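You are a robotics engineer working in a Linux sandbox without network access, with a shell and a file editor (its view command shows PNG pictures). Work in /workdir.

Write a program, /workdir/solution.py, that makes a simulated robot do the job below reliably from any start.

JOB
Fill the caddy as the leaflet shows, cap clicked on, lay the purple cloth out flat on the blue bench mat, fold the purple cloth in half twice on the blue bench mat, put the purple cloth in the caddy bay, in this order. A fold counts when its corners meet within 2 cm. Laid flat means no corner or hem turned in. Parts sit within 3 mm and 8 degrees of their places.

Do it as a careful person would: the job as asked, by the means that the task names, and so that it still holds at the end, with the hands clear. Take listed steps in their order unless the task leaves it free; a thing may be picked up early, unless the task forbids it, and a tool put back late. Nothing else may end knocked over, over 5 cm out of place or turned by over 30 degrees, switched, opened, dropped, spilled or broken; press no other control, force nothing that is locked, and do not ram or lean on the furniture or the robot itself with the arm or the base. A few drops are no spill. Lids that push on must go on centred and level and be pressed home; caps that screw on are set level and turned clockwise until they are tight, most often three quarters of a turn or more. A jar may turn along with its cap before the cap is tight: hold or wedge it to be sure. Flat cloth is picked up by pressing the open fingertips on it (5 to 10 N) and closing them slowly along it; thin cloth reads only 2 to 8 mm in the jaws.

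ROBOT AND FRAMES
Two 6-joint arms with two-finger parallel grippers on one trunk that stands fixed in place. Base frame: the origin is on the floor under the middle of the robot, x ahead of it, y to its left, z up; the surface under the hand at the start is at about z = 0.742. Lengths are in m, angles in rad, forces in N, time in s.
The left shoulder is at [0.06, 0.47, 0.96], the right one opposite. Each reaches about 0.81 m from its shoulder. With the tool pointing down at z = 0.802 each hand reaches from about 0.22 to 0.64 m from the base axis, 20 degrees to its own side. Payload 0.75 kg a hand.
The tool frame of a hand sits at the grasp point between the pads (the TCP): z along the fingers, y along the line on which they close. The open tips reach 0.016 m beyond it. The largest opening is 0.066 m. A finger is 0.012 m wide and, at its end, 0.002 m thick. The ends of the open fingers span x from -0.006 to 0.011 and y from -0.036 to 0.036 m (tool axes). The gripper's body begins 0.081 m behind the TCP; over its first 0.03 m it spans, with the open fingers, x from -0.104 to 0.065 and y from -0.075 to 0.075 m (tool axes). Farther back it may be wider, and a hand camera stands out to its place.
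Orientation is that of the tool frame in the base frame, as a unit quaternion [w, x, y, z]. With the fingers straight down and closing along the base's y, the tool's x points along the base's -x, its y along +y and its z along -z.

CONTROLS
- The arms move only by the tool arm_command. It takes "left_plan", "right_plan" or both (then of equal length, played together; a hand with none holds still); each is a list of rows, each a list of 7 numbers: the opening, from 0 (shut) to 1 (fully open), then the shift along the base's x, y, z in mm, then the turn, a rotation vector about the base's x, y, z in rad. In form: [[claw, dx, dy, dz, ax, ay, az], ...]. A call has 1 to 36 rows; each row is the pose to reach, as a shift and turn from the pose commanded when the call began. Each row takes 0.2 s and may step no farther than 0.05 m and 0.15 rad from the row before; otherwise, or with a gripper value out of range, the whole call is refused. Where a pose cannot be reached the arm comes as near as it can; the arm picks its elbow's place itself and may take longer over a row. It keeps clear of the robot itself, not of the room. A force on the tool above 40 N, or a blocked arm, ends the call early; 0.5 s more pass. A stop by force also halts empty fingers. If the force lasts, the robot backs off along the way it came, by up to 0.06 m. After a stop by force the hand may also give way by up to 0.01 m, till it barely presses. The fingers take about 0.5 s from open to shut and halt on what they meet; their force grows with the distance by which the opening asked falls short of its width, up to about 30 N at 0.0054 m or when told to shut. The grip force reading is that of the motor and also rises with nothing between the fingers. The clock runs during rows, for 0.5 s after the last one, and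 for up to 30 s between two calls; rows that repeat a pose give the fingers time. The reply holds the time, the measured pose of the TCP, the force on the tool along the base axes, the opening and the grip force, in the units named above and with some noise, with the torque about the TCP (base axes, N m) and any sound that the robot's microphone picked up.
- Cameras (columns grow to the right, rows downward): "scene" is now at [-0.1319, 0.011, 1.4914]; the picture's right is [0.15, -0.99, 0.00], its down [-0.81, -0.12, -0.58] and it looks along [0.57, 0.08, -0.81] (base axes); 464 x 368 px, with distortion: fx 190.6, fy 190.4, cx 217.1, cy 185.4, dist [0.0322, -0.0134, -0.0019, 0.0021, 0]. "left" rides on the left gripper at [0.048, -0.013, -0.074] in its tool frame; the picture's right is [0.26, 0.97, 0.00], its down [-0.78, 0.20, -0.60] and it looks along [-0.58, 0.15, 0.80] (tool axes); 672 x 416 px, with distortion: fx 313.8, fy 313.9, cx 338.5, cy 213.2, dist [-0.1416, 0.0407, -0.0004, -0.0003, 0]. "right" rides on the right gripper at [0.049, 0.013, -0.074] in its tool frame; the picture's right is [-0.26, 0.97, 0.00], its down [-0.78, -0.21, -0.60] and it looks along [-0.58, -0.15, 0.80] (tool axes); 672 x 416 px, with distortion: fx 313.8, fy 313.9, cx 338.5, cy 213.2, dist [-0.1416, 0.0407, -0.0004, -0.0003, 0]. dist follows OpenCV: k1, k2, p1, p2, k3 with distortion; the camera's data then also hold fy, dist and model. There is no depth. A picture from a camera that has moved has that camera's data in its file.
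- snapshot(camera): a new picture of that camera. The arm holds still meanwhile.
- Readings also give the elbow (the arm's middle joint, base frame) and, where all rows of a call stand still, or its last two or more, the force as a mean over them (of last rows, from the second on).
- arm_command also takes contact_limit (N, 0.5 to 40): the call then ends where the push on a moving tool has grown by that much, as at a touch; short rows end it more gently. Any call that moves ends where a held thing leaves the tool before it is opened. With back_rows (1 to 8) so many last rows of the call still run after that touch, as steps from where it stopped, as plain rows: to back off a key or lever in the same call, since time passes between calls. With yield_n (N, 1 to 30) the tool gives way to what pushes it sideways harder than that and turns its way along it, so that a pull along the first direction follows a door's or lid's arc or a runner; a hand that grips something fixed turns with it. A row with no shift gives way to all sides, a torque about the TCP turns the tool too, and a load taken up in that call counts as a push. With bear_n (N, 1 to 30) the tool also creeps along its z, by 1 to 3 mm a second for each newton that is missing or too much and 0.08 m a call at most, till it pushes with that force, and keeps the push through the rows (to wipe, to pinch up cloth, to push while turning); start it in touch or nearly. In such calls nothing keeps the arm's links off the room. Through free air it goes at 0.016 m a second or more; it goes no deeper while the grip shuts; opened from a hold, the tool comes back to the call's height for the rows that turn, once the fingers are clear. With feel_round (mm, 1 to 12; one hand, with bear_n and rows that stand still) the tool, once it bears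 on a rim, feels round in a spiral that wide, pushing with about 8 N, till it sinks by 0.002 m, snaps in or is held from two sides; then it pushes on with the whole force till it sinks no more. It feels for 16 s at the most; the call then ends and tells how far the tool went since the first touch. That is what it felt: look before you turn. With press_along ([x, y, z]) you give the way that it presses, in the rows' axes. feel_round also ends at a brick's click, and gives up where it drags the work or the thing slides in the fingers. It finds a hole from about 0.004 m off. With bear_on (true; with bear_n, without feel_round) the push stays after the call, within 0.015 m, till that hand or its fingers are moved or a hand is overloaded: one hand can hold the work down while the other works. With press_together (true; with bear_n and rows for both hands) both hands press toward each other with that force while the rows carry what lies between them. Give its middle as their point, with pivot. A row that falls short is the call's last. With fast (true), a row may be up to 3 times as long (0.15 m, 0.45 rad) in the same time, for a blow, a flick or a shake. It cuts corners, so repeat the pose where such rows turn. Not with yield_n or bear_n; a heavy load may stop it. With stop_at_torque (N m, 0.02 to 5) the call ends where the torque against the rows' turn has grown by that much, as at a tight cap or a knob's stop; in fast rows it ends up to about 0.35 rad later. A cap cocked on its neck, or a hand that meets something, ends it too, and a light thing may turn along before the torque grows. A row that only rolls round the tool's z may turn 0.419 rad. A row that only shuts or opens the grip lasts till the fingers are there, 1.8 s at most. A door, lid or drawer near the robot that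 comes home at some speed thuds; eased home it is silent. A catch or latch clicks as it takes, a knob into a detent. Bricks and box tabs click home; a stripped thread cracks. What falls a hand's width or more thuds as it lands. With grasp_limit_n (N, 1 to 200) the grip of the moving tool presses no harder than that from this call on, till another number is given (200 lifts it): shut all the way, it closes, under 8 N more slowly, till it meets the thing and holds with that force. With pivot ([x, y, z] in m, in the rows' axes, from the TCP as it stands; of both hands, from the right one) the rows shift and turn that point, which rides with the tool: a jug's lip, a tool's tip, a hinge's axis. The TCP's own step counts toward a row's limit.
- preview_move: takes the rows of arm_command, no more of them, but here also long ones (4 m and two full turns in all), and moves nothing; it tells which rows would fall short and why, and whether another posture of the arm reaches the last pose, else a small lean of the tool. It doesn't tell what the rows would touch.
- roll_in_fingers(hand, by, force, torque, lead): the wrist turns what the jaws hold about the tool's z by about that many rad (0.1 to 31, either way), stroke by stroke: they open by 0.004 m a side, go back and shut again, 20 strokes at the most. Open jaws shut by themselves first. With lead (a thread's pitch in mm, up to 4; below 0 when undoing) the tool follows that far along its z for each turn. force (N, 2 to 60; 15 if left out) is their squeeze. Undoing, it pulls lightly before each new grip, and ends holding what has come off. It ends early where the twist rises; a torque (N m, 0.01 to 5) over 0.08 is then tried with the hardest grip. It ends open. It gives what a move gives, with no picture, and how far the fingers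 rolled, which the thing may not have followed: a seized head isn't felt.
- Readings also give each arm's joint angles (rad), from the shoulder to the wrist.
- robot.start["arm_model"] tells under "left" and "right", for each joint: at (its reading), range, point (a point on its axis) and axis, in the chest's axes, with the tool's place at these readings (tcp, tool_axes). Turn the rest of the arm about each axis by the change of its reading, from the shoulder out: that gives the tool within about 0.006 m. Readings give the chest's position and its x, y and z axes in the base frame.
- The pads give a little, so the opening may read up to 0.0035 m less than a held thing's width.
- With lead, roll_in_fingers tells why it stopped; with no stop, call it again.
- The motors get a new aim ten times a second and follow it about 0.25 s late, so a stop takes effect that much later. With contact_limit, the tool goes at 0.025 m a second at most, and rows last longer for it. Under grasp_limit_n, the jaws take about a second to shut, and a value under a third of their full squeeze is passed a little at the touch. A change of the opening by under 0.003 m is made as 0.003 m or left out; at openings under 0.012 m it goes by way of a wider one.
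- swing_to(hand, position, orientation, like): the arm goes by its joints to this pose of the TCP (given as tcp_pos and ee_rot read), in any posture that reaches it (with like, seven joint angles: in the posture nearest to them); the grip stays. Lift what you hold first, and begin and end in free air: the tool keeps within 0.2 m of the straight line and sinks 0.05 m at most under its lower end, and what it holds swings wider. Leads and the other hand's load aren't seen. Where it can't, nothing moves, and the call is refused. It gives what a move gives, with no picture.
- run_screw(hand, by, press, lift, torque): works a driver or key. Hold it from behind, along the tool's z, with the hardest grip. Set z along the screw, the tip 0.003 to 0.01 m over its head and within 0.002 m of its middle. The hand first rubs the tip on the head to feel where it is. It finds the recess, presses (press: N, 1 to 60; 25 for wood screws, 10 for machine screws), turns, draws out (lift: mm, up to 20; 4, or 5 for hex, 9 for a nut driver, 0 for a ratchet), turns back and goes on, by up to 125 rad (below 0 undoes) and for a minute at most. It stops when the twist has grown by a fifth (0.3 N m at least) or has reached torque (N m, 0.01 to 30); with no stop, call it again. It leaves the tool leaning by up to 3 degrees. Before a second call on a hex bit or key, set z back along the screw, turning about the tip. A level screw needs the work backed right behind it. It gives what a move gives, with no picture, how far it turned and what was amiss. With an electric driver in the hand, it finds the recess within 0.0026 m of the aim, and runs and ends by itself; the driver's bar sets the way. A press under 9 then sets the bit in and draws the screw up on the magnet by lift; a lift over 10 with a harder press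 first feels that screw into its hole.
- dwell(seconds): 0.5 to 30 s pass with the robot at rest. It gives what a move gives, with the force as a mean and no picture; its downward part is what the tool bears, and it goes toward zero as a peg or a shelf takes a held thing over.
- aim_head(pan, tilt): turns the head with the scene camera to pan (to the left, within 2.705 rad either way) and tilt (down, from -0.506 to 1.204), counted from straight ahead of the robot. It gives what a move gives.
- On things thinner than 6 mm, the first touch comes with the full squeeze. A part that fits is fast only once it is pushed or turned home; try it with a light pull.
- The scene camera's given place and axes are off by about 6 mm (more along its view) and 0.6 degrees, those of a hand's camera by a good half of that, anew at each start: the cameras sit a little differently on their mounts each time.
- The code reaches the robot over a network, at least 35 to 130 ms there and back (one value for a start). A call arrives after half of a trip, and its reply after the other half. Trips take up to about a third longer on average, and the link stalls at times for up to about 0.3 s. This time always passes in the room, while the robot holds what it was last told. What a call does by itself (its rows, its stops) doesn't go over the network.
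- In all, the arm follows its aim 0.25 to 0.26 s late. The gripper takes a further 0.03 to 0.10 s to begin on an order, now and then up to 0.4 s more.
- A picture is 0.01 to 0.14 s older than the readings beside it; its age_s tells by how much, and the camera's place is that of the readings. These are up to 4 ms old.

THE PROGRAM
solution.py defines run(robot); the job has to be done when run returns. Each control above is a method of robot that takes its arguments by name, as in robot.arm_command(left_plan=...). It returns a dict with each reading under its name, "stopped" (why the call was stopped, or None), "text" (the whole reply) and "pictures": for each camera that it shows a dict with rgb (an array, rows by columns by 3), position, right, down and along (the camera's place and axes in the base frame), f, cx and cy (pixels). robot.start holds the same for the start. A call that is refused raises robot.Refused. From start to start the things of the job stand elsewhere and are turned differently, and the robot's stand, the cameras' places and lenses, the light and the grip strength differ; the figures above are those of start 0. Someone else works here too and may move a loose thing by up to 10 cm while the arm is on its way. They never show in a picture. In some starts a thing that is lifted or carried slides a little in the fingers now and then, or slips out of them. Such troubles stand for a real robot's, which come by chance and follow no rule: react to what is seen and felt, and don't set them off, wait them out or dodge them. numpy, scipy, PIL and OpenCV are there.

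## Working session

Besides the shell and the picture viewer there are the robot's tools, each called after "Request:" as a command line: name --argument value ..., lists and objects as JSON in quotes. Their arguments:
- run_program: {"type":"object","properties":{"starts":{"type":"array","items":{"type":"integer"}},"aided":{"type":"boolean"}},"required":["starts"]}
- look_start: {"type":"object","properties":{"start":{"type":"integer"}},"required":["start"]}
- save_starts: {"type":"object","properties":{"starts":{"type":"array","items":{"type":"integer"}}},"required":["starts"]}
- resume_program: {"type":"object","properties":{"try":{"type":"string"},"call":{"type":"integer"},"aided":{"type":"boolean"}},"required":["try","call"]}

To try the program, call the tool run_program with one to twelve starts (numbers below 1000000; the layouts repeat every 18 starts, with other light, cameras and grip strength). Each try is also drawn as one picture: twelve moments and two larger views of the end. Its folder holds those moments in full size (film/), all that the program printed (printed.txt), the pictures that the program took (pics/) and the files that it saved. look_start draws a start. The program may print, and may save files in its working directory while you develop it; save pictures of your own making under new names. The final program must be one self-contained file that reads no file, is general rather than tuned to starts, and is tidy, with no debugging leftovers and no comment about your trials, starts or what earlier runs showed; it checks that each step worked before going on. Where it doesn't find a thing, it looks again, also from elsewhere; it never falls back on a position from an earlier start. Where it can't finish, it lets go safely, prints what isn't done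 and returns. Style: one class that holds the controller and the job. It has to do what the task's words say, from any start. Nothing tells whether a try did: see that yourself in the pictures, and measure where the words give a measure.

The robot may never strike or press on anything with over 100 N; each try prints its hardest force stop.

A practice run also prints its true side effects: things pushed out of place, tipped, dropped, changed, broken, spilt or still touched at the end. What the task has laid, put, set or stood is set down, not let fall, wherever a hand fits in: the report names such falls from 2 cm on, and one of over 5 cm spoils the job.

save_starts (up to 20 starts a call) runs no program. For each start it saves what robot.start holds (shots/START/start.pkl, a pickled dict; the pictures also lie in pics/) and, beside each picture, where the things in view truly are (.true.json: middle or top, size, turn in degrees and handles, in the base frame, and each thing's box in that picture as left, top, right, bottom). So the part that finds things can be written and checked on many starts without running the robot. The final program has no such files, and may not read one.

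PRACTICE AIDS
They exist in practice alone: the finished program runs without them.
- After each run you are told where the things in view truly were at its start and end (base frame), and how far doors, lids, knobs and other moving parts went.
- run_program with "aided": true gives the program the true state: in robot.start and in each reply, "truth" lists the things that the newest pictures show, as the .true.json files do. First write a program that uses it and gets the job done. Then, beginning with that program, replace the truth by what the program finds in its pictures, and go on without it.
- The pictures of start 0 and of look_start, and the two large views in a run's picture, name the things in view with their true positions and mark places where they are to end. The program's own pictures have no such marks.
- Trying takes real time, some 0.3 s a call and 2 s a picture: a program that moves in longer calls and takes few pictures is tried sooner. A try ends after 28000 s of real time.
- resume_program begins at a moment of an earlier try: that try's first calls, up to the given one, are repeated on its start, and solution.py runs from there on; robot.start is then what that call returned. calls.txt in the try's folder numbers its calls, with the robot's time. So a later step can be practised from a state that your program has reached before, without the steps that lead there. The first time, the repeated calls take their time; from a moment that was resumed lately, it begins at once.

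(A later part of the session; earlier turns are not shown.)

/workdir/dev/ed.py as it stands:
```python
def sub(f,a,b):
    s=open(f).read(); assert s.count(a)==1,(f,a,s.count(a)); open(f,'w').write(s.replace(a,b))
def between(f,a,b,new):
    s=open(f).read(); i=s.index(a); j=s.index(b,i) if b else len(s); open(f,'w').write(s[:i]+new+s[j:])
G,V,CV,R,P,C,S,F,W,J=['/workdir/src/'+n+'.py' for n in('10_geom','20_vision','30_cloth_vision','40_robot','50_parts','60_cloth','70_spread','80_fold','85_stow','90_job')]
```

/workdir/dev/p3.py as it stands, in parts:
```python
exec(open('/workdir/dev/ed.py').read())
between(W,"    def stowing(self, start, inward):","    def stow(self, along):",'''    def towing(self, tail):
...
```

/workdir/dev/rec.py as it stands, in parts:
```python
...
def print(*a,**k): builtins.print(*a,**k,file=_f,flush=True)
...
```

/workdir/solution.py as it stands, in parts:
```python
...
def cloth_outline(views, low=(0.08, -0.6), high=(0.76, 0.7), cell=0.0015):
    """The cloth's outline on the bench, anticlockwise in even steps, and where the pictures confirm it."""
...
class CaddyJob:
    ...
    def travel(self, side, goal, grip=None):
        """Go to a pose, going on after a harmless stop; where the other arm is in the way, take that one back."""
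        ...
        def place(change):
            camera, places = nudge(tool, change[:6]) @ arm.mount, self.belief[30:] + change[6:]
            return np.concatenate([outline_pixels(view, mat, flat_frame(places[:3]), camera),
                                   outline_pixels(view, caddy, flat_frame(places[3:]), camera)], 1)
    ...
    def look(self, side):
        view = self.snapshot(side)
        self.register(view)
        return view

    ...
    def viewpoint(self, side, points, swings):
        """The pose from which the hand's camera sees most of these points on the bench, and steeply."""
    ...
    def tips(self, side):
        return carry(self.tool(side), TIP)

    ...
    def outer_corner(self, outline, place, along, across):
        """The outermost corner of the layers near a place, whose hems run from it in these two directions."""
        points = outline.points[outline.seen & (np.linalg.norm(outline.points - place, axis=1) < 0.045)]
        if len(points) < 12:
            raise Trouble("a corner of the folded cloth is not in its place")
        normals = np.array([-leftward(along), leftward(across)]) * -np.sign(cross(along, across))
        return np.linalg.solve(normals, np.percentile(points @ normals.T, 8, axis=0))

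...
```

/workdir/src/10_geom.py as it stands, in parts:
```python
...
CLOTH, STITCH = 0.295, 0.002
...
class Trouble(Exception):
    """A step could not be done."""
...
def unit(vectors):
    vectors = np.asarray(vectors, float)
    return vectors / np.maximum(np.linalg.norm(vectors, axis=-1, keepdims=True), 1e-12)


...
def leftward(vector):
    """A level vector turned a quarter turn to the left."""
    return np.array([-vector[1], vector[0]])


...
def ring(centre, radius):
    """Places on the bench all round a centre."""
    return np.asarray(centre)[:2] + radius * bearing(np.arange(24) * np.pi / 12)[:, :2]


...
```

```bash
cd /workdir; cat src/80_fold.py src/85_stow.py src/90_job.py; sed -n 30,50p src/10_geom.py
```

```text
    # ------------------------------------------------------------ folding

    def folding_place(self):
        """Where the cloth folded once suits both hands best: the near end of its open hem, and that hem's direction."""
        angle, x, y = (grid.ravel() for grid in np.meshgrid(
            np.arange(0.1, 1.3, 0.05), np.arange(0.2, 0.4, 0.005), np.arange(-0.2, 0.2, 0.005)))
        along, across = np.c_[np.sin(angle), np.cos(angle)], np.c_[np.cos(angle), -np.sin(angle)]

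        def spot(far, wide):
            return np.c_[x, y] + (far * along + wide * across) * CLOTH / 2

        def reach(side, far, wide):
            return np.linalg.norm(spot(far, wide) - self.arms[side].points[0][:2], axis=1)
        margins = [x - 0.245, 0.588 - reach("left", 0.1, 0.1), 0.69 - reach("left", 1.9, 0.95),
                   0.735 - reach("right", 1.85, 0.95), 0.68 - reach("right", 1.5, 0.85),
                   self.from_leaflet(spot(2, 1)) - 0.005, self.from_leaflet(spot(2.4, 0.5)),
                   np.linalg.norm(spot(0, 1.5) - self.parts["bottle"][:2, 3], axis=1) - 0.09]
        for far in (0, 1, 2):
            margins += [0.012 - outside(self.landmark("mat"), MAT_HALF, spot(far, wide)) for wide in (0, 1)]
            margins += [outside(self.landmark("caddy"), CADDY_HALF, spot(far / 2, 1)) - 0.025]
        best = np.argmin(np.exp(-np.array(margins) / 0.008).sum(0) + 0.5 * (angle - 0.9) ** 2)
        return spot(0, 0)[best], along[best]

    def aim_at_middle(self, side, touch, hem):
        """Go over a hem's middle and correct the touch by a close look at the hem and its ends."""
        middle, along = hem.mean(0), unit(hem[1] - hem[0])
        self.hover(side, touch, height=0.075)
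        outline = self.close_up(side, middle, 0.19)
        offsets = outline.points[outline.seen] - middle
        ends = [offsets[np.linalg.norm(offsets + middle - end, axis=1) < 0.04] @ along for end in hem]
        slide = (np.percentile(ends[0], 20) + np.percentile(ends[1], 80)) / 2 if min(map(len, ends)) > 25 else 0.0
        nearest = offsets[np.argmin(np.linalg.norm(offsets, axis=1))]
        print('ACT slide',round(slide*1000,1),[len(e) for e in ends])
        touch.pose = shifted(touch.pose, (*(nearest + (slide - nearest @ along) * along), 0))

    def fold_once(self, corners, near, along):
        """Lift the sheet by the middles of its side hems and lay it down doubled; the right hand keeps its hold."""
        hems = {"left": corners[:2], "right": corners[2:]}
        inward = {side: unit((hems[OTHER[side]] - hems[side]).sum(0)) for side in SIDES}
        touches = self.handiest({side: self.touches(side, hems[side].mean(0) + 0.014 * inward[side], heading_of(inward[side]), flips=[0])
                                 for side in SIDES})
        for side in SIDES:
            self.aim_at_middle(side, touches[side], hems[side])
        half = np.linalg.norm(carry(touches["left"].pose, TIP) - carry(touches["right"].pose, TIP)) / 2
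        across, centre, yaw, end_yaw = -leftward(along), corners.mean(0), heading_of(inward["left"]), heading_of(-along)
        end = near + CLOTH / 2 * along + (CLOTH / 2 - 0.012) * across
        stations = [self.between_hands(centre + share * (end - 0.185 * across - centre), 0.16 - 0.015 * share, yaw + share * (end_yaw - yaw), half)
                    for share in np.linspace(0, 1, 4)]
        stations += [self.between_hands(end - back * across, height, end_yaw, half, -0.3 * (height < 0.05)) for back, height in DOUBLING]
        paths = self.plan(stations)
        self.pinch({side: touch.pose for side, touch in touches.items()})
        self.bring(paths)
        self.cloth = near + CLOTH / 2 * (along + across / 2)
        self.release(["left"])
        self.lift(["left"])

    def outer_corner(self, outline, place, along, across):
        """The outermost corner of the layers near a place, whose hems run from it in these two directions."""
        points = outline.points[outline.seen & (np.linalg.norm(outline.points - place, axis=1) < 0.045)]
        if len(points) < 12:
            raise Trouble("a corner of the folded cloth is not in its place")
        normals = np.array([-leftward(along), leftward(across)]) * -np.sign(cross(along, across))
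        return np.linalg.solve(normals, np.percentile(points @ normals.T, 8, axis=0))

    def straddles(self, side, corner, along, across, depth=STRADDLE):
        """The ways to set the open fingertips on either side of a corner, whose hems run from it in these two directions."""
        found = []
        for twist in (0, -0.18, 0.18, -0.35, 0.35):
            inward = bearing(heading_of(along + across) + twist)[:2]
            place = corner + depth * (inward @ across * along + inward @ along * across)
            for touch in self.touches(side, place, heading_of(inward), gap=OPENING, flips=[0]):
                touch.cost += 2 * abs(touch.lean - 0.4) + 8 * abs(twist)
                found.append(touch)
        return found

    def stays_behind(self, side, patch):
        """Whether the hand's camera sees cloth on a patch of the mat."""
        view = self.look(side)
        pixels = project(view, patch, self.tool(side) @ self.arms[side].mount)
        shown = sample(view.clear, pixels)
        print('ACT stayed',round(shown @ sample(view.maps["purple"], pixels) / (shown.sum() + 1),2),round(shown.mean(),2),self.gap(side))
        return shown @ sample(view.maps["purple"], pixels) > 0.2 * (shown.sum() + 1)

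    def corner_ways(self, near, along, crease):
        """How the left hand takes the near corners while the right one holds the crease."""
        across = -leftward(along)
        return self.handiest({"left": self.straddles("left", near, along, across),
                              "right": self.holds("right", crease, heading_of(along) - 0.3, -0.6 * across, 80)})

    def take_corners(self, near, along):
        """Squeeze both layers up from either side of their near corner; if one stays or they bunch, try again."""
        across = -leftward(along)
        inward, ways = unit(along + across), self.corner_ways(near, along, self.tips("right"))
        self.bring({"right": [ways["right"].pose]})
        for deeper, thickest in ((0, 0.0055), (0.003, 0.0055), (0.003, 0.016)):
            self.hover("left", ways["left"], OPENING)
            corner = self.outer_corner(self.close_up("left", near), near, along, across)
            print('ACT lean',ways['left'].lean,(corner-near)*1000)
            pose = shifted(ways["left"].pose, (*(corner - near + deeper * inward), 0))
            self.pinch({"left": pose}, OPENING)
            self.bring({"left": [shifted(self.tool("left"), (*(0.03 * along + 0.01 * across), 0.03))]})
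            patch = lattice(above(corner, 0.002), (*(0.02 * along), 0), (*(0.02 * across), 0), spacing=0.002)
            phase(self,'raised',along,across,corner)
            if self.gap("left") < thickest and not self.stays_behind("left", patch):
                return
            self.go("left", shifted(pose, UP * 0.008), step=0.015)
            self.release(["left"], 0.7)
            self.lift(["left"], 0.04)
        raise Trouble("the lower layer's corner does not come up")

    def crossing(self, start, crease, far, along):
        """The paths that carry the held corners on to the far ones, and the crease as nearly level with them as its hand reaches."""
        across, heading = -leftward(along), heading_of(along)
        for short in (0.03, 0.042, 0.054, 0.066):
            ends = far + 0.026 * across - 0.038 * along, crease + along * ((far - crease) @ along - short)
            try:
                print('ACT short',short)
                return self.plan([{
                    "left": self.holds("left", above(start + share * (ends[0] - start), height), heading + (share - 0.5) * np.pi / 2,
                                       0.3 * across * (1 - share) + 0.55 * share * (across - along)),
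                    "right": self.holds("right", above(crease + share * (ends[1] - crease), height + 0.006),
                                        heading - np.pi * min(share + 0.04, 1), -0.45 * across, 80)} for share, height in CROSSING])
            except Trouble:
                continue
        raise Trouble("the hands cannot make the second fold")

    def pat(self, side, place, heading):
        """Press a ridge that the fingers have left down again."""
        for touch in self.touches(side, place, heading, gap=0.012, flips=[0])[:1]:
            self.hover(side, touch, 0.012, 0.045)
            self.press({side: touch.pose}, 3)
            self.lift([side])

    def fold_again(self, near, along):
        """Carry the near end of the doubled cloth over to its far end: its crease in the right hand, its corners in the left."""
        across, crease, views = -leftward(along), self.tips("right")[:2], []
        for corner in (near + CLOTH * along, near):
            self.travel("left", self.viewpoint("left", ring(corner, 0.06), np.arange(-1.2, 1.3, 0.4)), grip=1.0)
            views.append(self.look("left"))
        outline = cloth_outline(views)
        if outline is None:
            raise Trouble("the folded cloth is not to be seen")
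        near, far = self.outer_corner(outline, near, along, across), self.outer_corner(outline, near + CLOTH * along, -along, across)
        length, along = np.linalg.norm(far - near), unit(far - near)
        across = -leftward(along)
        spots = (outline.points[outline.seen] - near) @ np.c_[along, across]
        widths = [np.ptp(spots[np.abs(spots[:, 0] - middle) < 0.015, 1]) for middle in (0.06, length - 0.04) if np.abs(spots[:, 0] - middle).min() < 0.015]
        mism(self,f'half {length:.3f} {np.round(widths,3)}')
        if not 0.28 < length < 0.315:
            raise Trouble("the corners of the first fold do not meet")
        phase(self,'half',along,across,far)
        self.take_corners(near, along)
        self.bring(self.crossing(self.tips("left")[:2], crease, far, along))
        self.cloth = far + CLOTH / 4 * (across - along)
        phase(self,'held',along,across,far)
        self.release(["right"], 0.3)
        self.release(["left"], 0.55)
        self.move({side: [shifted(self.tool(side), UP * 0.02 - 0.04 * self.tool(side)[:3, 2])] for side in SIDES}, step=0.015)
        phase(self,'gone',along,across,far)
        self.park("right")
        self.pat("left", far + 0.014 * across - 0.025 * along, heading_of(across - along))
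        phase(self,'patted',along,across,far)
        return along

    def find_packet(self, along):
        """The corners of the twice folded cloth, anticlockwise from its open one."""
        outline = self.find_cloth()
        corners = quadrangle(outline, heading_of(along))
        sides = side_lengths(corners)
        mism(self,'packet'); uv(self,along,-leftward(along),corners[0])
        print('ACT packet',(sides*1000).round(),(cKDTree(outline.points).query(corners)[0]*1000).round())
        square = np.abs(sides - CLOTH / 2 - 0.004).max() < 0.025 and bluntness(outline, corners).max() < 0.018
        if not square or outside(self.landmark("mat"), MAT_HALF, corners).max() > 0.035:
            raise Trouble("the cloth is not neatly folded")
        return corners

    # ------------------------------------------------------------ stowing

    def bay(self):
        """The frame of the middle of the caddy's bay."""
        return self.landmark("caddy") @ frame((BAY_MIDDLE, 0, 0))

    def take_packet(self, along):
        """Squeeze up all layers of the packet at its closed corner; returns the way from there to its open one."""
        corners = self.find_packet(along)
        edges = unit(corners[[1, 3]] - corners[2])
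        inward = unit(edges.sum(0))
        touch = self.handiest({"right": self.straddles("right", corners[2], *edges, 0.024)})["right"]
        self.park("left")
        self.hover("right", touch, OPENING)
        corner = self.outer_corner(self.close_up("right", corners[2]), corners[2], *edges)
        print('ACT lean',touch.lean,(corner-corners[2])*1000)
        layers(self,'before')
        self.pinch({"right": shifted(touch.pose, (*(corner - corners[2]), 0))}, OPENING)
        layers(self,'pinched')
        return inward

    def towing(self, tail):
        """The stations that tow the packet over the wall into the bay, with the fingers in line with its trailing corner."""
        place, stations = self.tips("right")[:2], []
        stops = [(*(0.8 * place + 0.2 * carry(self.bay(), TOWING[0])[:2]), BENCH + 0.04), *carry(self.bay(), TOWING)]
        for stop in np.array(stops):
            for step in [(stop[:2] - place) / 10] * 10:
                place, tail = place + step, unit(0.1 * tail - step)
            stations.append({"right": self.holds("right", stop, heading_of(tail), (0.4 - 4.5 * (stop[2] - BENCH - 0.01)) * tail, 1)})
        return stations

    def stow(self, along):
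        """Lay the packet in the bay and see that it lies within the walls."""
        path = self.plan(self.towing(self.take_packet(along)))["right"]
        self.bring({"right": path[:-1]}, 0.012)
        layers(self,'over')
        self.bring({"right": path[-1:]}, 0.01, free=False)
        self.cloth = self.bay()[:2, 3]
        self.release(["right"])
        self.go("right", shifted(self.tool("right"), UP * 0.03 - 0.06 * self.tool("right")[:3, 2]), step=0.015)
        outline = self.find_cloth()
        beyond = outside(self.bay(), (BAY_HALF, BAY_HALF), outline.points)
        mism(self,f'stowed {beyond.max():.3f} {outline.area/CLOTH**2:.2f}'); uv(self,*self.bay()[:2,:2].T,self.bay()[:2,3])
        if np.mean(beyond > 0.015) > 0.2 or not 0.2 < outline.area / CLOTH ** 2 < 0.34:
            raise Trouble("the cloth does not lie folded in the bay")

    # ------------------------------------------------------------ the job

    def put_cloth_away(self):
        """Lay the cloth flat, fold it twice and stow it; after a mishap, begin again with laying it flat."""
        for _ in range(3):
            corners = self.lay_flat()
            print('DONE flat',(np.linalg.norm(truec(self)-np.roll(truec(self),1,0),axis=1)*1000).round(),((truec(self)[:,2]-BENCH)*1000).round(),self.robot.truth['purple cloth'].get('lies_open'))
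            try:
                near, along = self.folding_place()
                self.fold_once(corners, near, along)
                return self.stow(self.fold_again(near, along))
            except Trouble as trouble:
                print(f"Trying again: {trouble}")
                self.put_down()
        raise Trouble("the cloth could not be folded and stowed")

    def withdraw(self):
        """Set down whatever the hands hold and take them clear."""
        if self.held:
            self.set_aside()
        self.put_down()
        for side in SIDES:
            self.park(side)

    def work(self):
        """Do the steps in their order; where one fails, let go and tell what is not done."""
        steps = [("finding the things", self.survey)]
        steps += [(f"putting the {name} in its place", partial(self.fit_in, name)) for name in ("bottle", "cap", "tube", "brush")]
        steps += [("finding the cloth", self.survey_left), ("laying flat, folding and stowing the cloth", self.put_cloth_away)]
        try:
            while steps:
                steps[0][1]()
                steps.pop(0)
        except (Trouble, self.robot.Refused) as trouble:
            print(f"Not done: {'; '.join(label for label, _ in steps)} ({trouble})")
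        try:
            self.withdraw()
        except (Trouble, self.robot.Refused) as trouble:
            print(f"Not done: taking the hands clear ({trouble})")


def run(robot):
    CaddyJob(robot).work()
    "cap": [(12.5, 0, "light"), (12.5, 28, "light")],
}
GRIP_HEIGHTS = {"bottle": 0.053, "tube": 0.057, "brush": 0.053, "cap": 0.021}
MARKS = {"bottle": ("azure", 0.014), "tube": ("green", 0.078), "brush": ("orange", 0.03), "cap": ("light", 0.014)}
CAP_SEAT, STAND_OFF, TILT = 0.073, 0.075, 0.26
LEAFLET_HALF, LEAFLET_TOP, LEAFLET_FOOT = 0.21, np.array([0.134, 0.0, 0.265]), 0.193
CLOTH, STITCH = 0.295, 0.002
SHEET = 0.65 * CLOTH ** 2  # From this area on, the cloth lies roughly spread.
PINCH, BITE, STRADDLE = 0.044, 0.012, 0.021
HANG_HALF = CLOTH / 2 - BITE + 0.002
CROSSING = ((0.3, 0.085), (0.5, 0.10), (0.7, 0.08), (0.9, 0.04), (1, 0.018))  # The share of the way, and the height.
DOUBLING = ((0.18, 0.135), (0.11, 0.107), (0.035, 0.04), (0, 0.018))  # From the crease's place, and above the bench.
TOWING = ((0, 0.17, 0.075), (-0.005, 0.06, 0.085), (-0.01, -0.02, 0.08), (-0.032, -0.066, 0.05),
          (-0.038, -0.075, 0.024))  # The fingertips' way, in the frame of the bay.
PATIENCE = 800  # The time after which the cloth is not spread out anew (s).

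# The robot.
JOINTS = [0, 1, 3, 4, 5, 6]
UPPER_ARM, FOREARM, HAND, ELBOW_CRANK = 0.3058, 0.300, 0.1996, 0.1955
EASY_RANGE = np.array([(-2.6, -1.5, 0.65, -2.2, 0.22, -2.85), (2.6, 1.15, 3.0, 2.2, 2.1, 2.85)])
DEAD_BAND = np.array([0.005, 0.013, 0.005, 0.002, 0.002, 0.003])
```

```bash
cd /workdir; python3 dev/pk.py 138 527 529 531 532; for s in 526 527 528 529 531 532; do echo == $s; tail -5 runs/138_start$s/printed.txt; tail -1 runs/138_start$s/calls.txt | cut -c1-80; done
```

```text
== 526
Trying again: a corner of the folded cloth is not in its place
Not done: laying flat, folding and stowing the cloth (the cloth does not lie flat on the mat)
359 897.9 s arm_command
== 527
255 588.9 s arm_command
== 528
Trying again: the cloth is not neatly folded
Not done: laying flat, folding and stowing the cloth (the cloth does not lie flat on the mat)
327 822.3 s arm_command
== 529
309 770.0 s arm_command
== 531
243 558.6 s arm_command
== 532
253 580.4 s arm_command
```

View /workdir/pics/a.png

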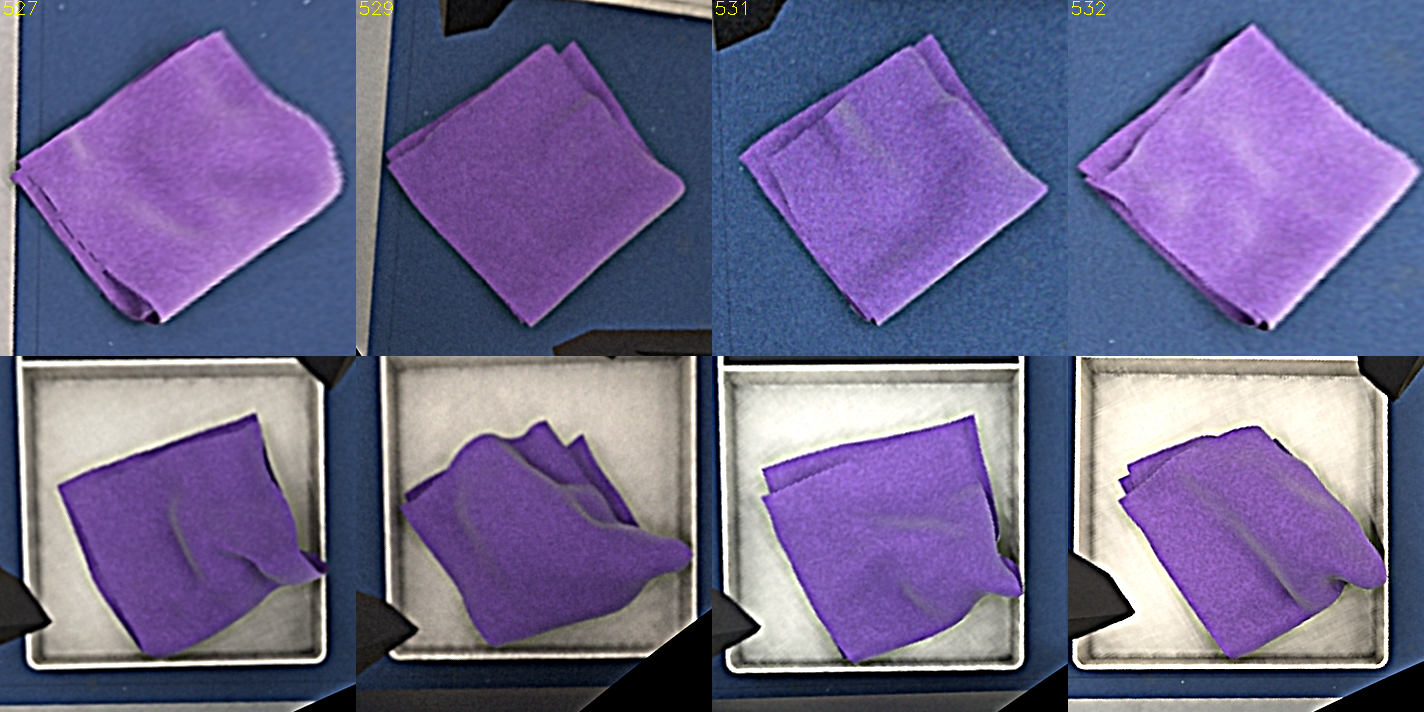

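```bash
cd /workdir; ls -t runs/138_start526/pics | head -0; ls runs/138_start526/pics/*.png | tail -8; grep -n snapshot runs/138_start526/calls.txt | tail -10; sed -n 1,30p dev/seq.py
```

```text
runs/138_start526/pics/379_left.png
runs/138_start526/pics/381_left.png
runs/138_start526/pics/383_left.png
runs/138_start526/pics/385_right.png
runs/138_start526/pics/398_left.png
runs/138_start526/pics/402_left.png
runs/138_start526/pics/408_left.png
runs/138_start526/pics/410_left.png
310:310 749.9 s snapshot
312:312 754.3 s snapshot
329:329 803.8 s snapshot
331:331 807.7 s snapshot
333:333 813.4 s snapshot
335:335 819.6 s snapshot
347:347 865.7 s snapshot
350:350 876.2 s snapshot
356:356 887.7 s snapshot
358:358 892.4 s snapshot
import sys,glob,json,os,re
import numpy as np, cv2
# top-down views from the pictures' own camera data
def ortho(f,low=(0.12,-0.30),high=(0.66,0.30),cell=0.0024):
    j=json.load(open(f[:-3]+'json')); im=cv2.imread(f)
    x,y=np.meshgrid(np.arange(high[0],low[0],-cell),np.arange(high[1],low[1],-cell),indexing='ij')
    P=np.stack([x,y,np.full_like(x,0.744)],-1)-j['position']; L=P@np.c_[j['right'],j['down'],j['along']]
    u=L[...,:2]/np.maximum(L[...,2:],1e-3); r2=(u**2).sum(-1,keepdims=True); u=np.where(r2<4,u*(1+r2*(j['dist'][0]+r2*j['dist'][1])),99)
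    return cv2.remap(im,(u*(j['f'],j['fy'])+(j['cx'],j['cy'])).astype(np.float32),None,cv2.INTER_LINEAR),j
d=sys.argv[1]; t0=float(sys.argv[2]); t1=float(sys.argv[3]) if len(sys.argv)>3 else 1e9
T={int(l.split()[0]):float(l.split()[1]) for l in open(d+'/calls.txt') if l[0].isdigit()}
fs=sorted(glob.glob(d+'/pics/*.png')); ims=[]; last=None
snaps=[int(l.split()[0]) for l in open(d+'/calls.txt') if 'snapshot' in l]
fs=[f for f in fs if not os.path.basename(f).startswith('000')]
for f,c in zip(fs,snaps):
    if not t0<=T[c]<=t1 or 'scene' in f: continue
    im,j=ortho(f)
    if j['position'][2]<0.98 and len(sys.argv)<5: continue
    cv2.putText(im,f"{c} {T[c]:.0f}s {os.path.basename(f)[:5]}",(2,12),0,0.45,(0,255,255),1); ims.append(im)
cols=7
while len(ims)%cols: ims.append(0*ims[0])
cv2.imwrite(f'pics/seq_{d[-3:]}.png',np.vstack([np.hstack(ims[i:i+cols]) for i in range(0,len(ims),cols)]))
```

```bash
cd /workdir; python3 dev/pk.py 138 530 533 534 535; cp pics/a.png pics/b.png; python3 - <<'E'
import cv2,numpy as np
ims=[cv2.imread(f'runs/138_start526/pics/{n}_left.png') for n in (398,402,408,410)]
cv2.imwrite('pics/a.png',np.vstack([np.hstack(ims[:2]),np.hstack(ims[2:])]))
E
tail -16 runs/138_start526/calls.txt
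```

```text
344 855.2 s arm_command
345 863.4 s arm_command
346 865.6 s arm_command
347 865.7 s snapshot
348 874.4 s arm_command
349 876.2 s arm_command
350 876.2 s snapshot
351 878.0 s arm_command
352 879.4 s arm_command
353 881.4 s arm_command
354 885.0 s arm_command
355 887.6 s arm_command
356 887.7 s snapshot
357 892.3 s arm_command
358 892.4 s snapshot
359 897.9 s arm_command
```

View /workdir/pics/a.png

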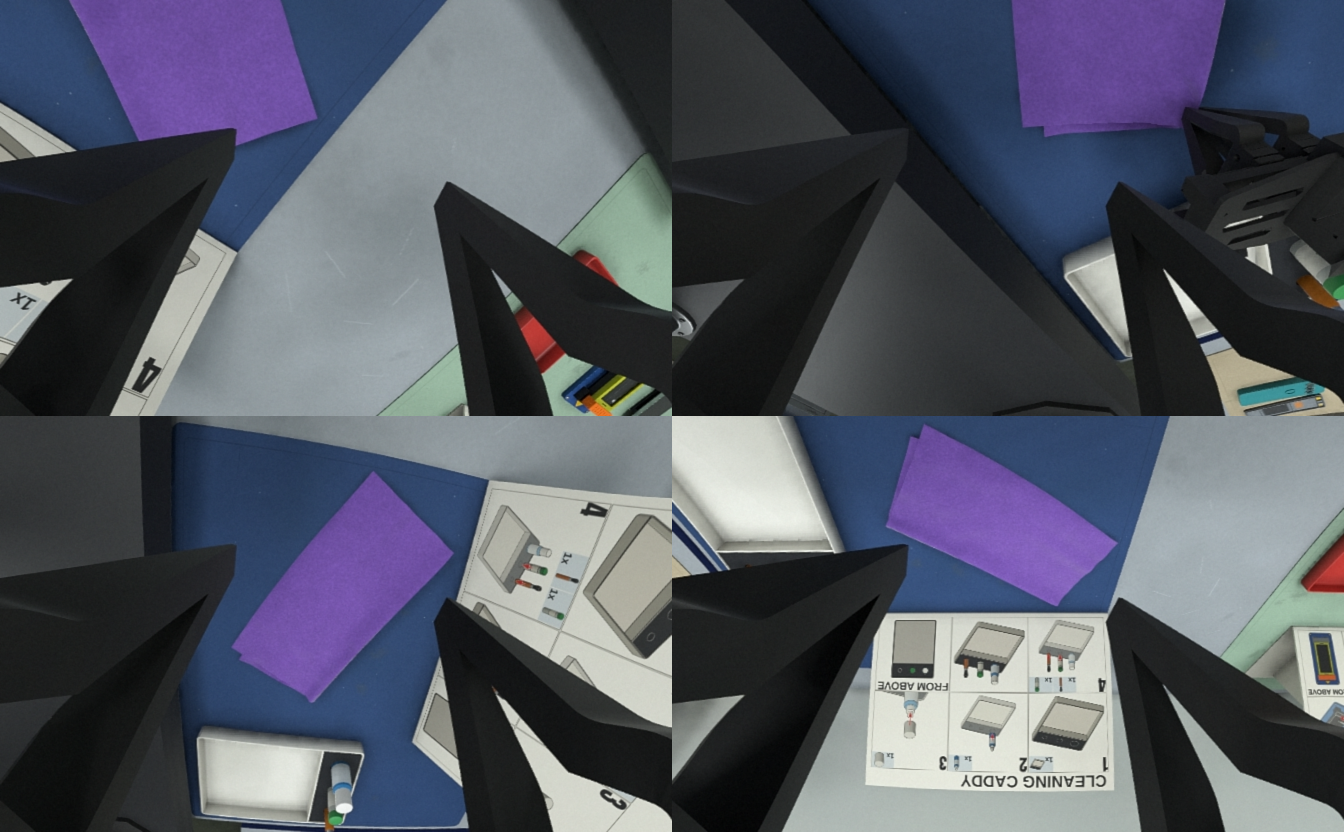

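View /workdir/pics/b.png

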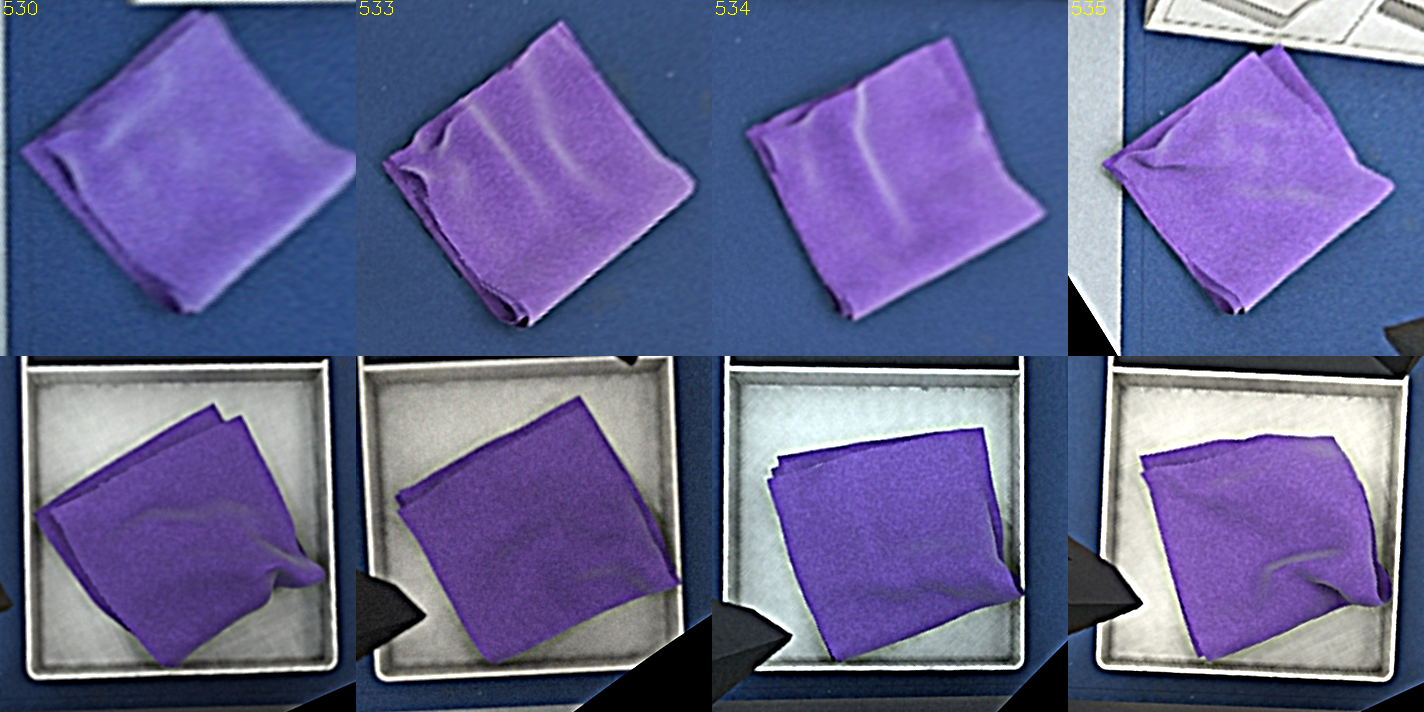

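```bash
cd /workdir; grep -n "def cloth_outline" -A32 src/30_cloth_vision.py; cat dev/replay.py | head -40; grep -n "def close_up" -A16 src/60_cloth.py
```

```text
3:def cloth_outline(views, low=(0.08, -0.6), high=(0.76, 0.7), cell=0.0015):
4-    """The cloth's outline on the bench, anticlockwise in even steps, and where the pictures confirm it."""
5-    grid = ground_grid(low, high, cell, BENCH + 0.002)
6-    cloth, bare = 0.0, 0.0
7-    for view in views:
8-        pixels = project(view, grid)
9-        weight = sample(view.clear, pixels) * (0.3 / np.linalg.norm(grid - view.pose[:3, 3], axis=-1)) ** 3
10-        purple = sample(view.maps["purple"], pixels)
11-        cloth = cloth + weight * purple
12-        bare = bare + weight * (1 - purple) * sample(np.maximum(view.maps["mat"], view.maps["light"]), pixels)
13-    mask = (cloth > 1.2 * bare + 0.01).astype(np.uint8)
14-    contours = cv2.findContours(cv2.morphologyEx(mask, cv2.MORPH_OPEN, np.ones((3, 3), np.uint8)),
15-                                cv2.RETR_EXTERNAL, cv2.CHAIN_APPROX_NONE)[0]
16-    contour = max(contours, key=cv2.contourArea, default=None)
17-    if contour is None or cv2.contourArea(contour) * cell ** 2 < 0.001:
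18-        return None
19-    points = gaussian_filter1d(contour[:, 0, ::-1] * cell + low, 1.0, axis=0, mode="wrap")
20-    lengths = np.r_[0, np.cumsum(np.linalg.norm(np.roll(points, -1, 0) - points, axis=1))]
21-    points = np.transpose([np.interp(np.arange(0, lengths[-1], STITCH), lengths[:-1], values, period=lengths[-1])
22-                           for values in points.T])
23-    along = unit(np.roll(points, -2, 0) - np.roll(points, 2, 0))
24-    outward = np.c_[along[:, 1], -along[:, 0]]
25-    seen = sample(bare.astype(np.float32), ((points + 0.005 * outward - low) / cell)[:, ::-1]) > 0.01
26-    return SimpleNamespace(points=points + cell / 2 * outward, seen=seen, shadow=shadow_beside(views, points, outward),
27-                           area=cv2.contourArea(contour) * cell ** 2,
28-                           centre=np.argwhere(cv2.drawContours(0 * mask, [contour], 0, 1, -1)).mean(0) * cell + low)
29-
30-
31-def shadow_beside(views, points, outward):
32-    """How much darker the bench is just outside an outline: little by a thin hem, more by a thick fold."""
33-    probes = points[:, None] + outward[:, None] * np.array([0.005, 0.008, 0.021, 0.026])[:, None]
34-    pixels = [project(view, np.dstack([probes, np.full(probes.shape[:2], BENCH)])) for view in views]
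35-    shown = np.array([(sample(view.clear, at).min(1) > 0.99) & (np.ptp(sample(view.maps["mat"], at)[:, 1:], axis=1) < 0.4)
exec(open('/workdir/dev/dry.py').read())
import json
def load(job,f):
    j=json.load(open(f+'.json')); j['rgb']=cv2.imread(f+'.png')[...,::-1]
    side='left' if 'left' in f else 'right'; arm=job.arms[side]
    tool=job.camera_pose(j)@np.linalg.inv(arm.given_mount); arm.angles=joint_angles(arm,tool,posture(arm,tool))[0]
    job.reading=dict(job.reading,**{side+'_finger_gap':0.066}); return job.make_view(side,j)
def setup(ref,d,cal):
    job,r=dry(*ref); arm=job.arms['left']
    j=json.load(open(d+'000_left.json')); j['rgb']=cv2.imread(d+'000_left.png')[...,::-1]; arm.first_picture=j
    job.belief[:15]=0; job.doubt[:15]=0; job.doubt[:,:15]=0; job.doubt[:15,:15]=np.diag(ARM_ERRORS**2); job.doubt[30:,30:]+=np.diag([.002,.002,.004,.006,.006,.02])**2
    job.gains['left']=np.ones(3); v=load(job,d+'000_left'); px=v.rgb[finger_mask(v,arm.mount,0.066,1)<0.5]+1; job.gains['left']=GREY/np.median(px/px.mean(1,keepdims=True),0)
    vs=[load(job,d+c) for c in cal]; job.fit_mount('left',vs)
    for v in vs*2: job.register(v)
    job.spent=[]; return job
def outline_of(job,d,names):
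    vs=[load(job,d+n) for n in names]
    for v in vs: job.register(v)
    return cloth_outline(vs),vs
60:    def close_up(self, side, place, reach=0.12):
61-        """The cloth's outline round a place, from close by and as the arm's readings place it."""
62-        view = self.look(side)
63-        view.pose = self.tool(side) @ self.arms[side].mount
64-        outline = cloth_outline([view], place - reach, place + reach, 0.001)
65-        if outline is None or np.linalg.norm(outline.points[outline.seen] - place, axis=1).min(initial=1) > 0.025:
66-            raise Trouble("the cloth is not where it was")
67-        return outline
68-
69-    # ------------------------------------------------------------ handling the cloth
70-
71-    def tips(self, side):
72-        return carry(self.tool(side), TIP)
73-
74-    def holds_cloth(self, side):
75-        return 0.0008 < self.gap(side) < 0.016
76-
```

```bash
cd /workdir; python3 dev/seq.py runs/138_start526 860 880 all; python3 - <<'E'
import cv2,numpy as np
im=cv2.imread('/workdir/pics/seq_526.png'); print(im.shape)
w=im.shape[1]//7
a,b=im[:,:w],im[:,w:2*w]
cv2.imwrite('/workdir/pics/a.png',cv2.resize(np.hstack([a,b,np.maximum(a//2,0)+b//2]),None,fx=2,fy=2))
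E
```

```text
(226, 1750, 3)
```

View /workdir/pics/a.png

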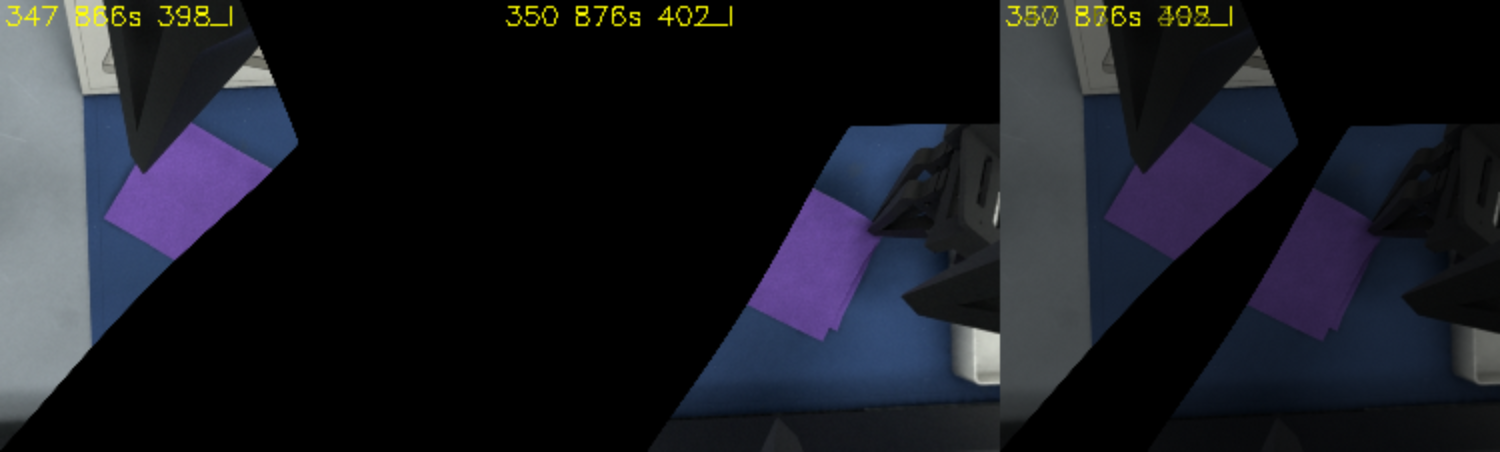

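```bash
cd /workdir; grep -n "TOWING = " -A1 old/srcB/10_geom.py 2>/dev/null; python3 - <<'E'
exec(open('/workdir/dev/ed.py').read())
between_src=open(F).read()
a=between_src.index("        across, crease, views = -leftward(along), self.tips(\"right\")[:2], []")
b=between_src.index("        if not 0.28 < length < 0.315:")
new='''        across, crease = -leftward(along), self.tips("right")[:2]
        far = self.inspect_corner(near + CLOTH * along, -along, across)
        near = self.inspect_corner(near, along, across)
        length, along = np.linalg.norm(far - near), unit(far - near)
        across = -leftward(along)
'''
s=between_src[:a]+new+between_src[b:]
s=s.replace('''    def fold_again(self, near, along):''','''    def inspect_corner(self, place, along, across):
        """Find a corner of the doubled cloth with the left hand's camera, if need be also from a second place."""
        views = []
        for radius in (0.06, 0.08):
            self.travel("left", self.viewpoint("left", ring(place, radius), np.arange(-1.2, 1.3, 0.4)), grip=1.0)
            views.append(self.look("left"))
            outline = cloth_outline(views)
            if outline is not None and np.sum(outline.seen & (np.linalg.norm(outline.points - place, axis=1) < 0.045)) >= 25:
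                return self.outer_corner(outline, place, along, across)
        raise Trouble("a corner of the folded cloth is not to be seen")

    def fold_again(self, near, along):''')
s=s.replace("far + 0.026 * across - 0.038 * along","far + 0.0275 * across - 0.038 * along")
open(F,'w').write(s)
sub(G,'''TOWING = ((0, 0.17, 0.075), (-0.005, 0.06, 0.085), (-0.01, -0.02, 0.08), (-0.032, -0.066, 0.05),
          (-0.038, -0.075, 0.024))''','''TOWING = ((0.004, 0.17, 0.075), (0, 0.06, 0.085), (-0.005, -0.02, 0.08), (-0.03, -0.066, 0.05),
          (-0.036, -0.075, 0.024))''')
E
python3 dev/clean.py; diff old/cleanC.py solution.py; grep -n "def viewpoint" -A28 solution.py; grep -n "^def ring" -A5 solution.py
```

```text
41:TOWING = ((0.008, 0.17, 0.075), (0.003, 0.06, 0.085), (-0.004, -0.02, 0.08), (-0.027, -0.066, 0.05),
42-          (-0.034, -0.075, 0.024))  # The fingertips' way, in the frame of the bay.
undefined set()
unused {None, '__init__', '_'}
self undefined set()
unused local best_placements {'score'}
2075 lines; longest 147
42,43c42,43
< TOWING = ((0, 0.17, 0.075), (-0.005, 0.06, 0.085), (-0.01, -0.02, 0.08), (-0.032, -0.066, 0.05),
<           (-0.038, -0.075, 0.024))  # The fingertips' way, in the frame of the bay.
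---
> TOWING = ((0.004, 0.17, 0.075), (0, 0.06, 0.085), (-0.005, -0.02, 0.08), (-0.03, -0.066, 0.05),
>           (-0.036, -0.075, 0.024))  # The fingertips' way, in the frame of the bay.
1934c1934
<             ends = far + 0.026 * across - 0.038 * along, crease + along * ((far - crease) @ along - short)
---
>             ends = far + 0.0275 * across - 0.038 * along, crease + along * ((far - crease) @ along - short)
1951a1952,1962
>     def inspect_corner(self, place, along, across):
>         """Find a corner of the doubled cloth with the left hand's camera, if need be also from a second place."""
>         views = []
>         for radius in (0.06, 0.08):
>             self.travel("left", self.viewpoint("left", ring(place, radius), np.arange(-1.2, 1.3, 0.4)), grip=1.0)
>             views.append(self.look("left"))
>             outline = cloth_outline(views)
>             if outline is not None and np.sum(outline.seen & (np.linalg.norm(outline.points - place, axis=1) < 0.045)) >= 25:
>                 return self.outer_corner(outline, place, along, across)
>         raise Trouble("a corner of the folded cloth is not to be seen")
> 
1954,1961c1965,1967
<         across, crease, views = -leftward(along), self.tips("right")[:2], []
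<         for corner in (near + CLOTH * along, near):
<             self.travel("left", self.viewpoint("left", ring(corner, 0.06), np.arange(-1.2, 1.3, 0.4)), grip=1.0)
<             views.append(self.look("left"))
<         outline = cloth_outline(views)
<         if outline is None:
<             raise Trouble("the folded cloth is not to be seen")
<         near, far = self.outer_corner(outline, near, along, across), self.outer_corner(outline, near + CLOTH * along, -along, across)
---
>         across, crease = -leftward(along), self.tips("right")[:2]
>         far = self.inspect_corner(near + CLOTH * along, -along, across)
>         near = self.inspect_corner(near, along, across)
1463:    def viewpoint(self, side, points, swings):
1464-        """The pose from which the hand's camera sees most of these points on the bench, and steeply."""
1465-        arm, points = self.arms[side], np.c_[points, np.full(len(points), BENCH)]
1466-        lens = self.make_view(side, arm.first_picture)
1467-        clear = cv2.erode(finger_mask(lens, arm.mount, OPENING, 4), np.ones((21, 21), np.uint8), borderValue=0)
1468-        centre, options = (points.min(0) + points.max(0)) / 2, []
1469-        for swing, lean, rise, height in product(swings, np.arange(-0.3, 0.85, 0.1), (0.1, 0.3), (0.27, 0.33, 0.39)):
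1470-            camera = tool_pose((0, 0, 0), self.heading(side, centre) + swing, lean) @ arm.mount
1471-            ray = camera[:3, :3] @ (0, -rise, 1)
1472-            camera = frame(centre + ray * height / ray[2], camera[:3, :3])
1473-            past_trunk = points[:, 0] + (camera[0, 3] - points[:, 0]) * (TRUNK_TOP - BENCH) / height > TRUNK_FRONT + 0.015
1474-            shown = sample(clear, project(lens, points, camera)) * past_trunk
1475-            options.append((shown.mean() - 0.4 * np.linalg.norm(ray[:2] / ray[2]), camera @ np.linalg.inv(arm.mount)))
1476-        obstacles = self.obstacles(arm=OTHER[side])
1477-        for _, pose in sorted(options, key=lambda option: -option[0]):
1478-            if self.reaches(side, pose) and self.clearance(obstacles, hand_points(OPENING), [pose]) > 0.025:
1479-                return pose
1480-        raise Trouble("there is no way to look at the cloth")
1481-
1482-    def view_cloth(self, side, centre):
1483-        """Take pictures of the cloth from above until its whole outline is seen."""
1484-        views, wanted = [], ring(centre, 0.16)
1485-        self.park(OTHER[side])
1486-        for swings in ((-0.7, -0.4), (0.4, 0.7), *[np.arange(-1.2, 1.3, 0.4)] * 2):
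1487-            self.travel(side, self.viewpoint(side, wanted, swings), grip=1.0)
1488-            views.append(self.look(side))
1489-            outline = cloth_outline(views)
1490-            if outline is None or (len(views) > 1 and outline.seen.mean() > 0.99):
1491-                break
293:def ring(centre, radius):
294-    """Places on the bench all round a centre."""
295-    return np.asarray(centre)[:2] + radius * bearing(np.arange(24) * np.pi / 12)[:, :2]
296-
297-
298-def outside(pose, half, places):
```

```bash
cd /workdir; python3 - <<'E'
exec(open('/workdir/dev/ed.py').read())
sub(F,'''            if outline is not None and np.sum(outline.seen & (np.linalg.norm(outline.points - place, axis=1) < 0.045)) >= 25:
                return self.outer_corner(outline, place, along, across)
''','''            try:
                if outline is not None:
                    return self.outer_corner(outline, place, along, across)
            except Trouble:
                continue
''')
sub(G,"PATIENCE = 800","PATIENCE = 900")
E
python3 dev/clean.py; python3 -m py_compile solution.py && sed -n 1950,1988p solution.py; cp solution.py old/cleanD.py; cp -r src old/srcD
```

```text
undefined set()
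unused {None, '_', '__init__'}
self undefined set()
unused local best_placements {'score'}
2078 lines; longest 147
            self.lift([side])

    def inspect_corner(self, place, along, across):
        """Find a corner of the doubled cloth with the left hand's camera, if need be also from a second place."""
        views = []
        for radius in (0.06, 0.08):
            self.travel("left", self.viewpoint("left", ring(place, radius), np.arange(-1.2, 1.3, 0.4)), grip=1.0)
            views.append(self.look("left"))
            outline = cloth_outline(views)
            try:
                if outline is not None:
                    return self.outer_corner(outline, place, along, across)
            except Trouble:
                continue
        raise Trouble("a corner of the folded cloth is not to be seen")

    def fold_again(self, near, along):
        """Carry the near end of the doubled cloth over to its far end: its crease in the right hand, its corners in the left."""
        across, crease = -leftward(along), self.tips("right")[:2]
        far = self.inspect_corner(near + CLOTH * along, -along, across)
        near = self.inspect_corner(near, along, across)
        length, along = np.linalg.norm(far - near), unit(far - near)
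        across = -leftward(along)
        if not 0.28 < length < 0.315:
            raise Trouble("the corners of the first fold do not meet")
        self.take_corners(near, along)
        self.bring(self.crossing(self.tips("left")[:2], crease, far, along))
        self.cloth = far + CLOTH / 4 * (across - along)
        self.release(["right"], 0.3)
        self.release(["left"], 0.55)
        self.move({side: [shifted(self.tool(side), UP * 0.02 - 0.04 * self.tool(side)[:3, 2])] for side in SIDES}, step=0.015)
        self.park("right")
        self.pat("left", far + 0.014 * across - 0.025 * along, heading_of(across - along))
        return along

    def find_packet(self, along):
        """The corners of the twice folded cloth, anticlockwise from its open one."""
        outline = self.find_cloth()
        corners = quadrangle(outline, heading_of(along))
```

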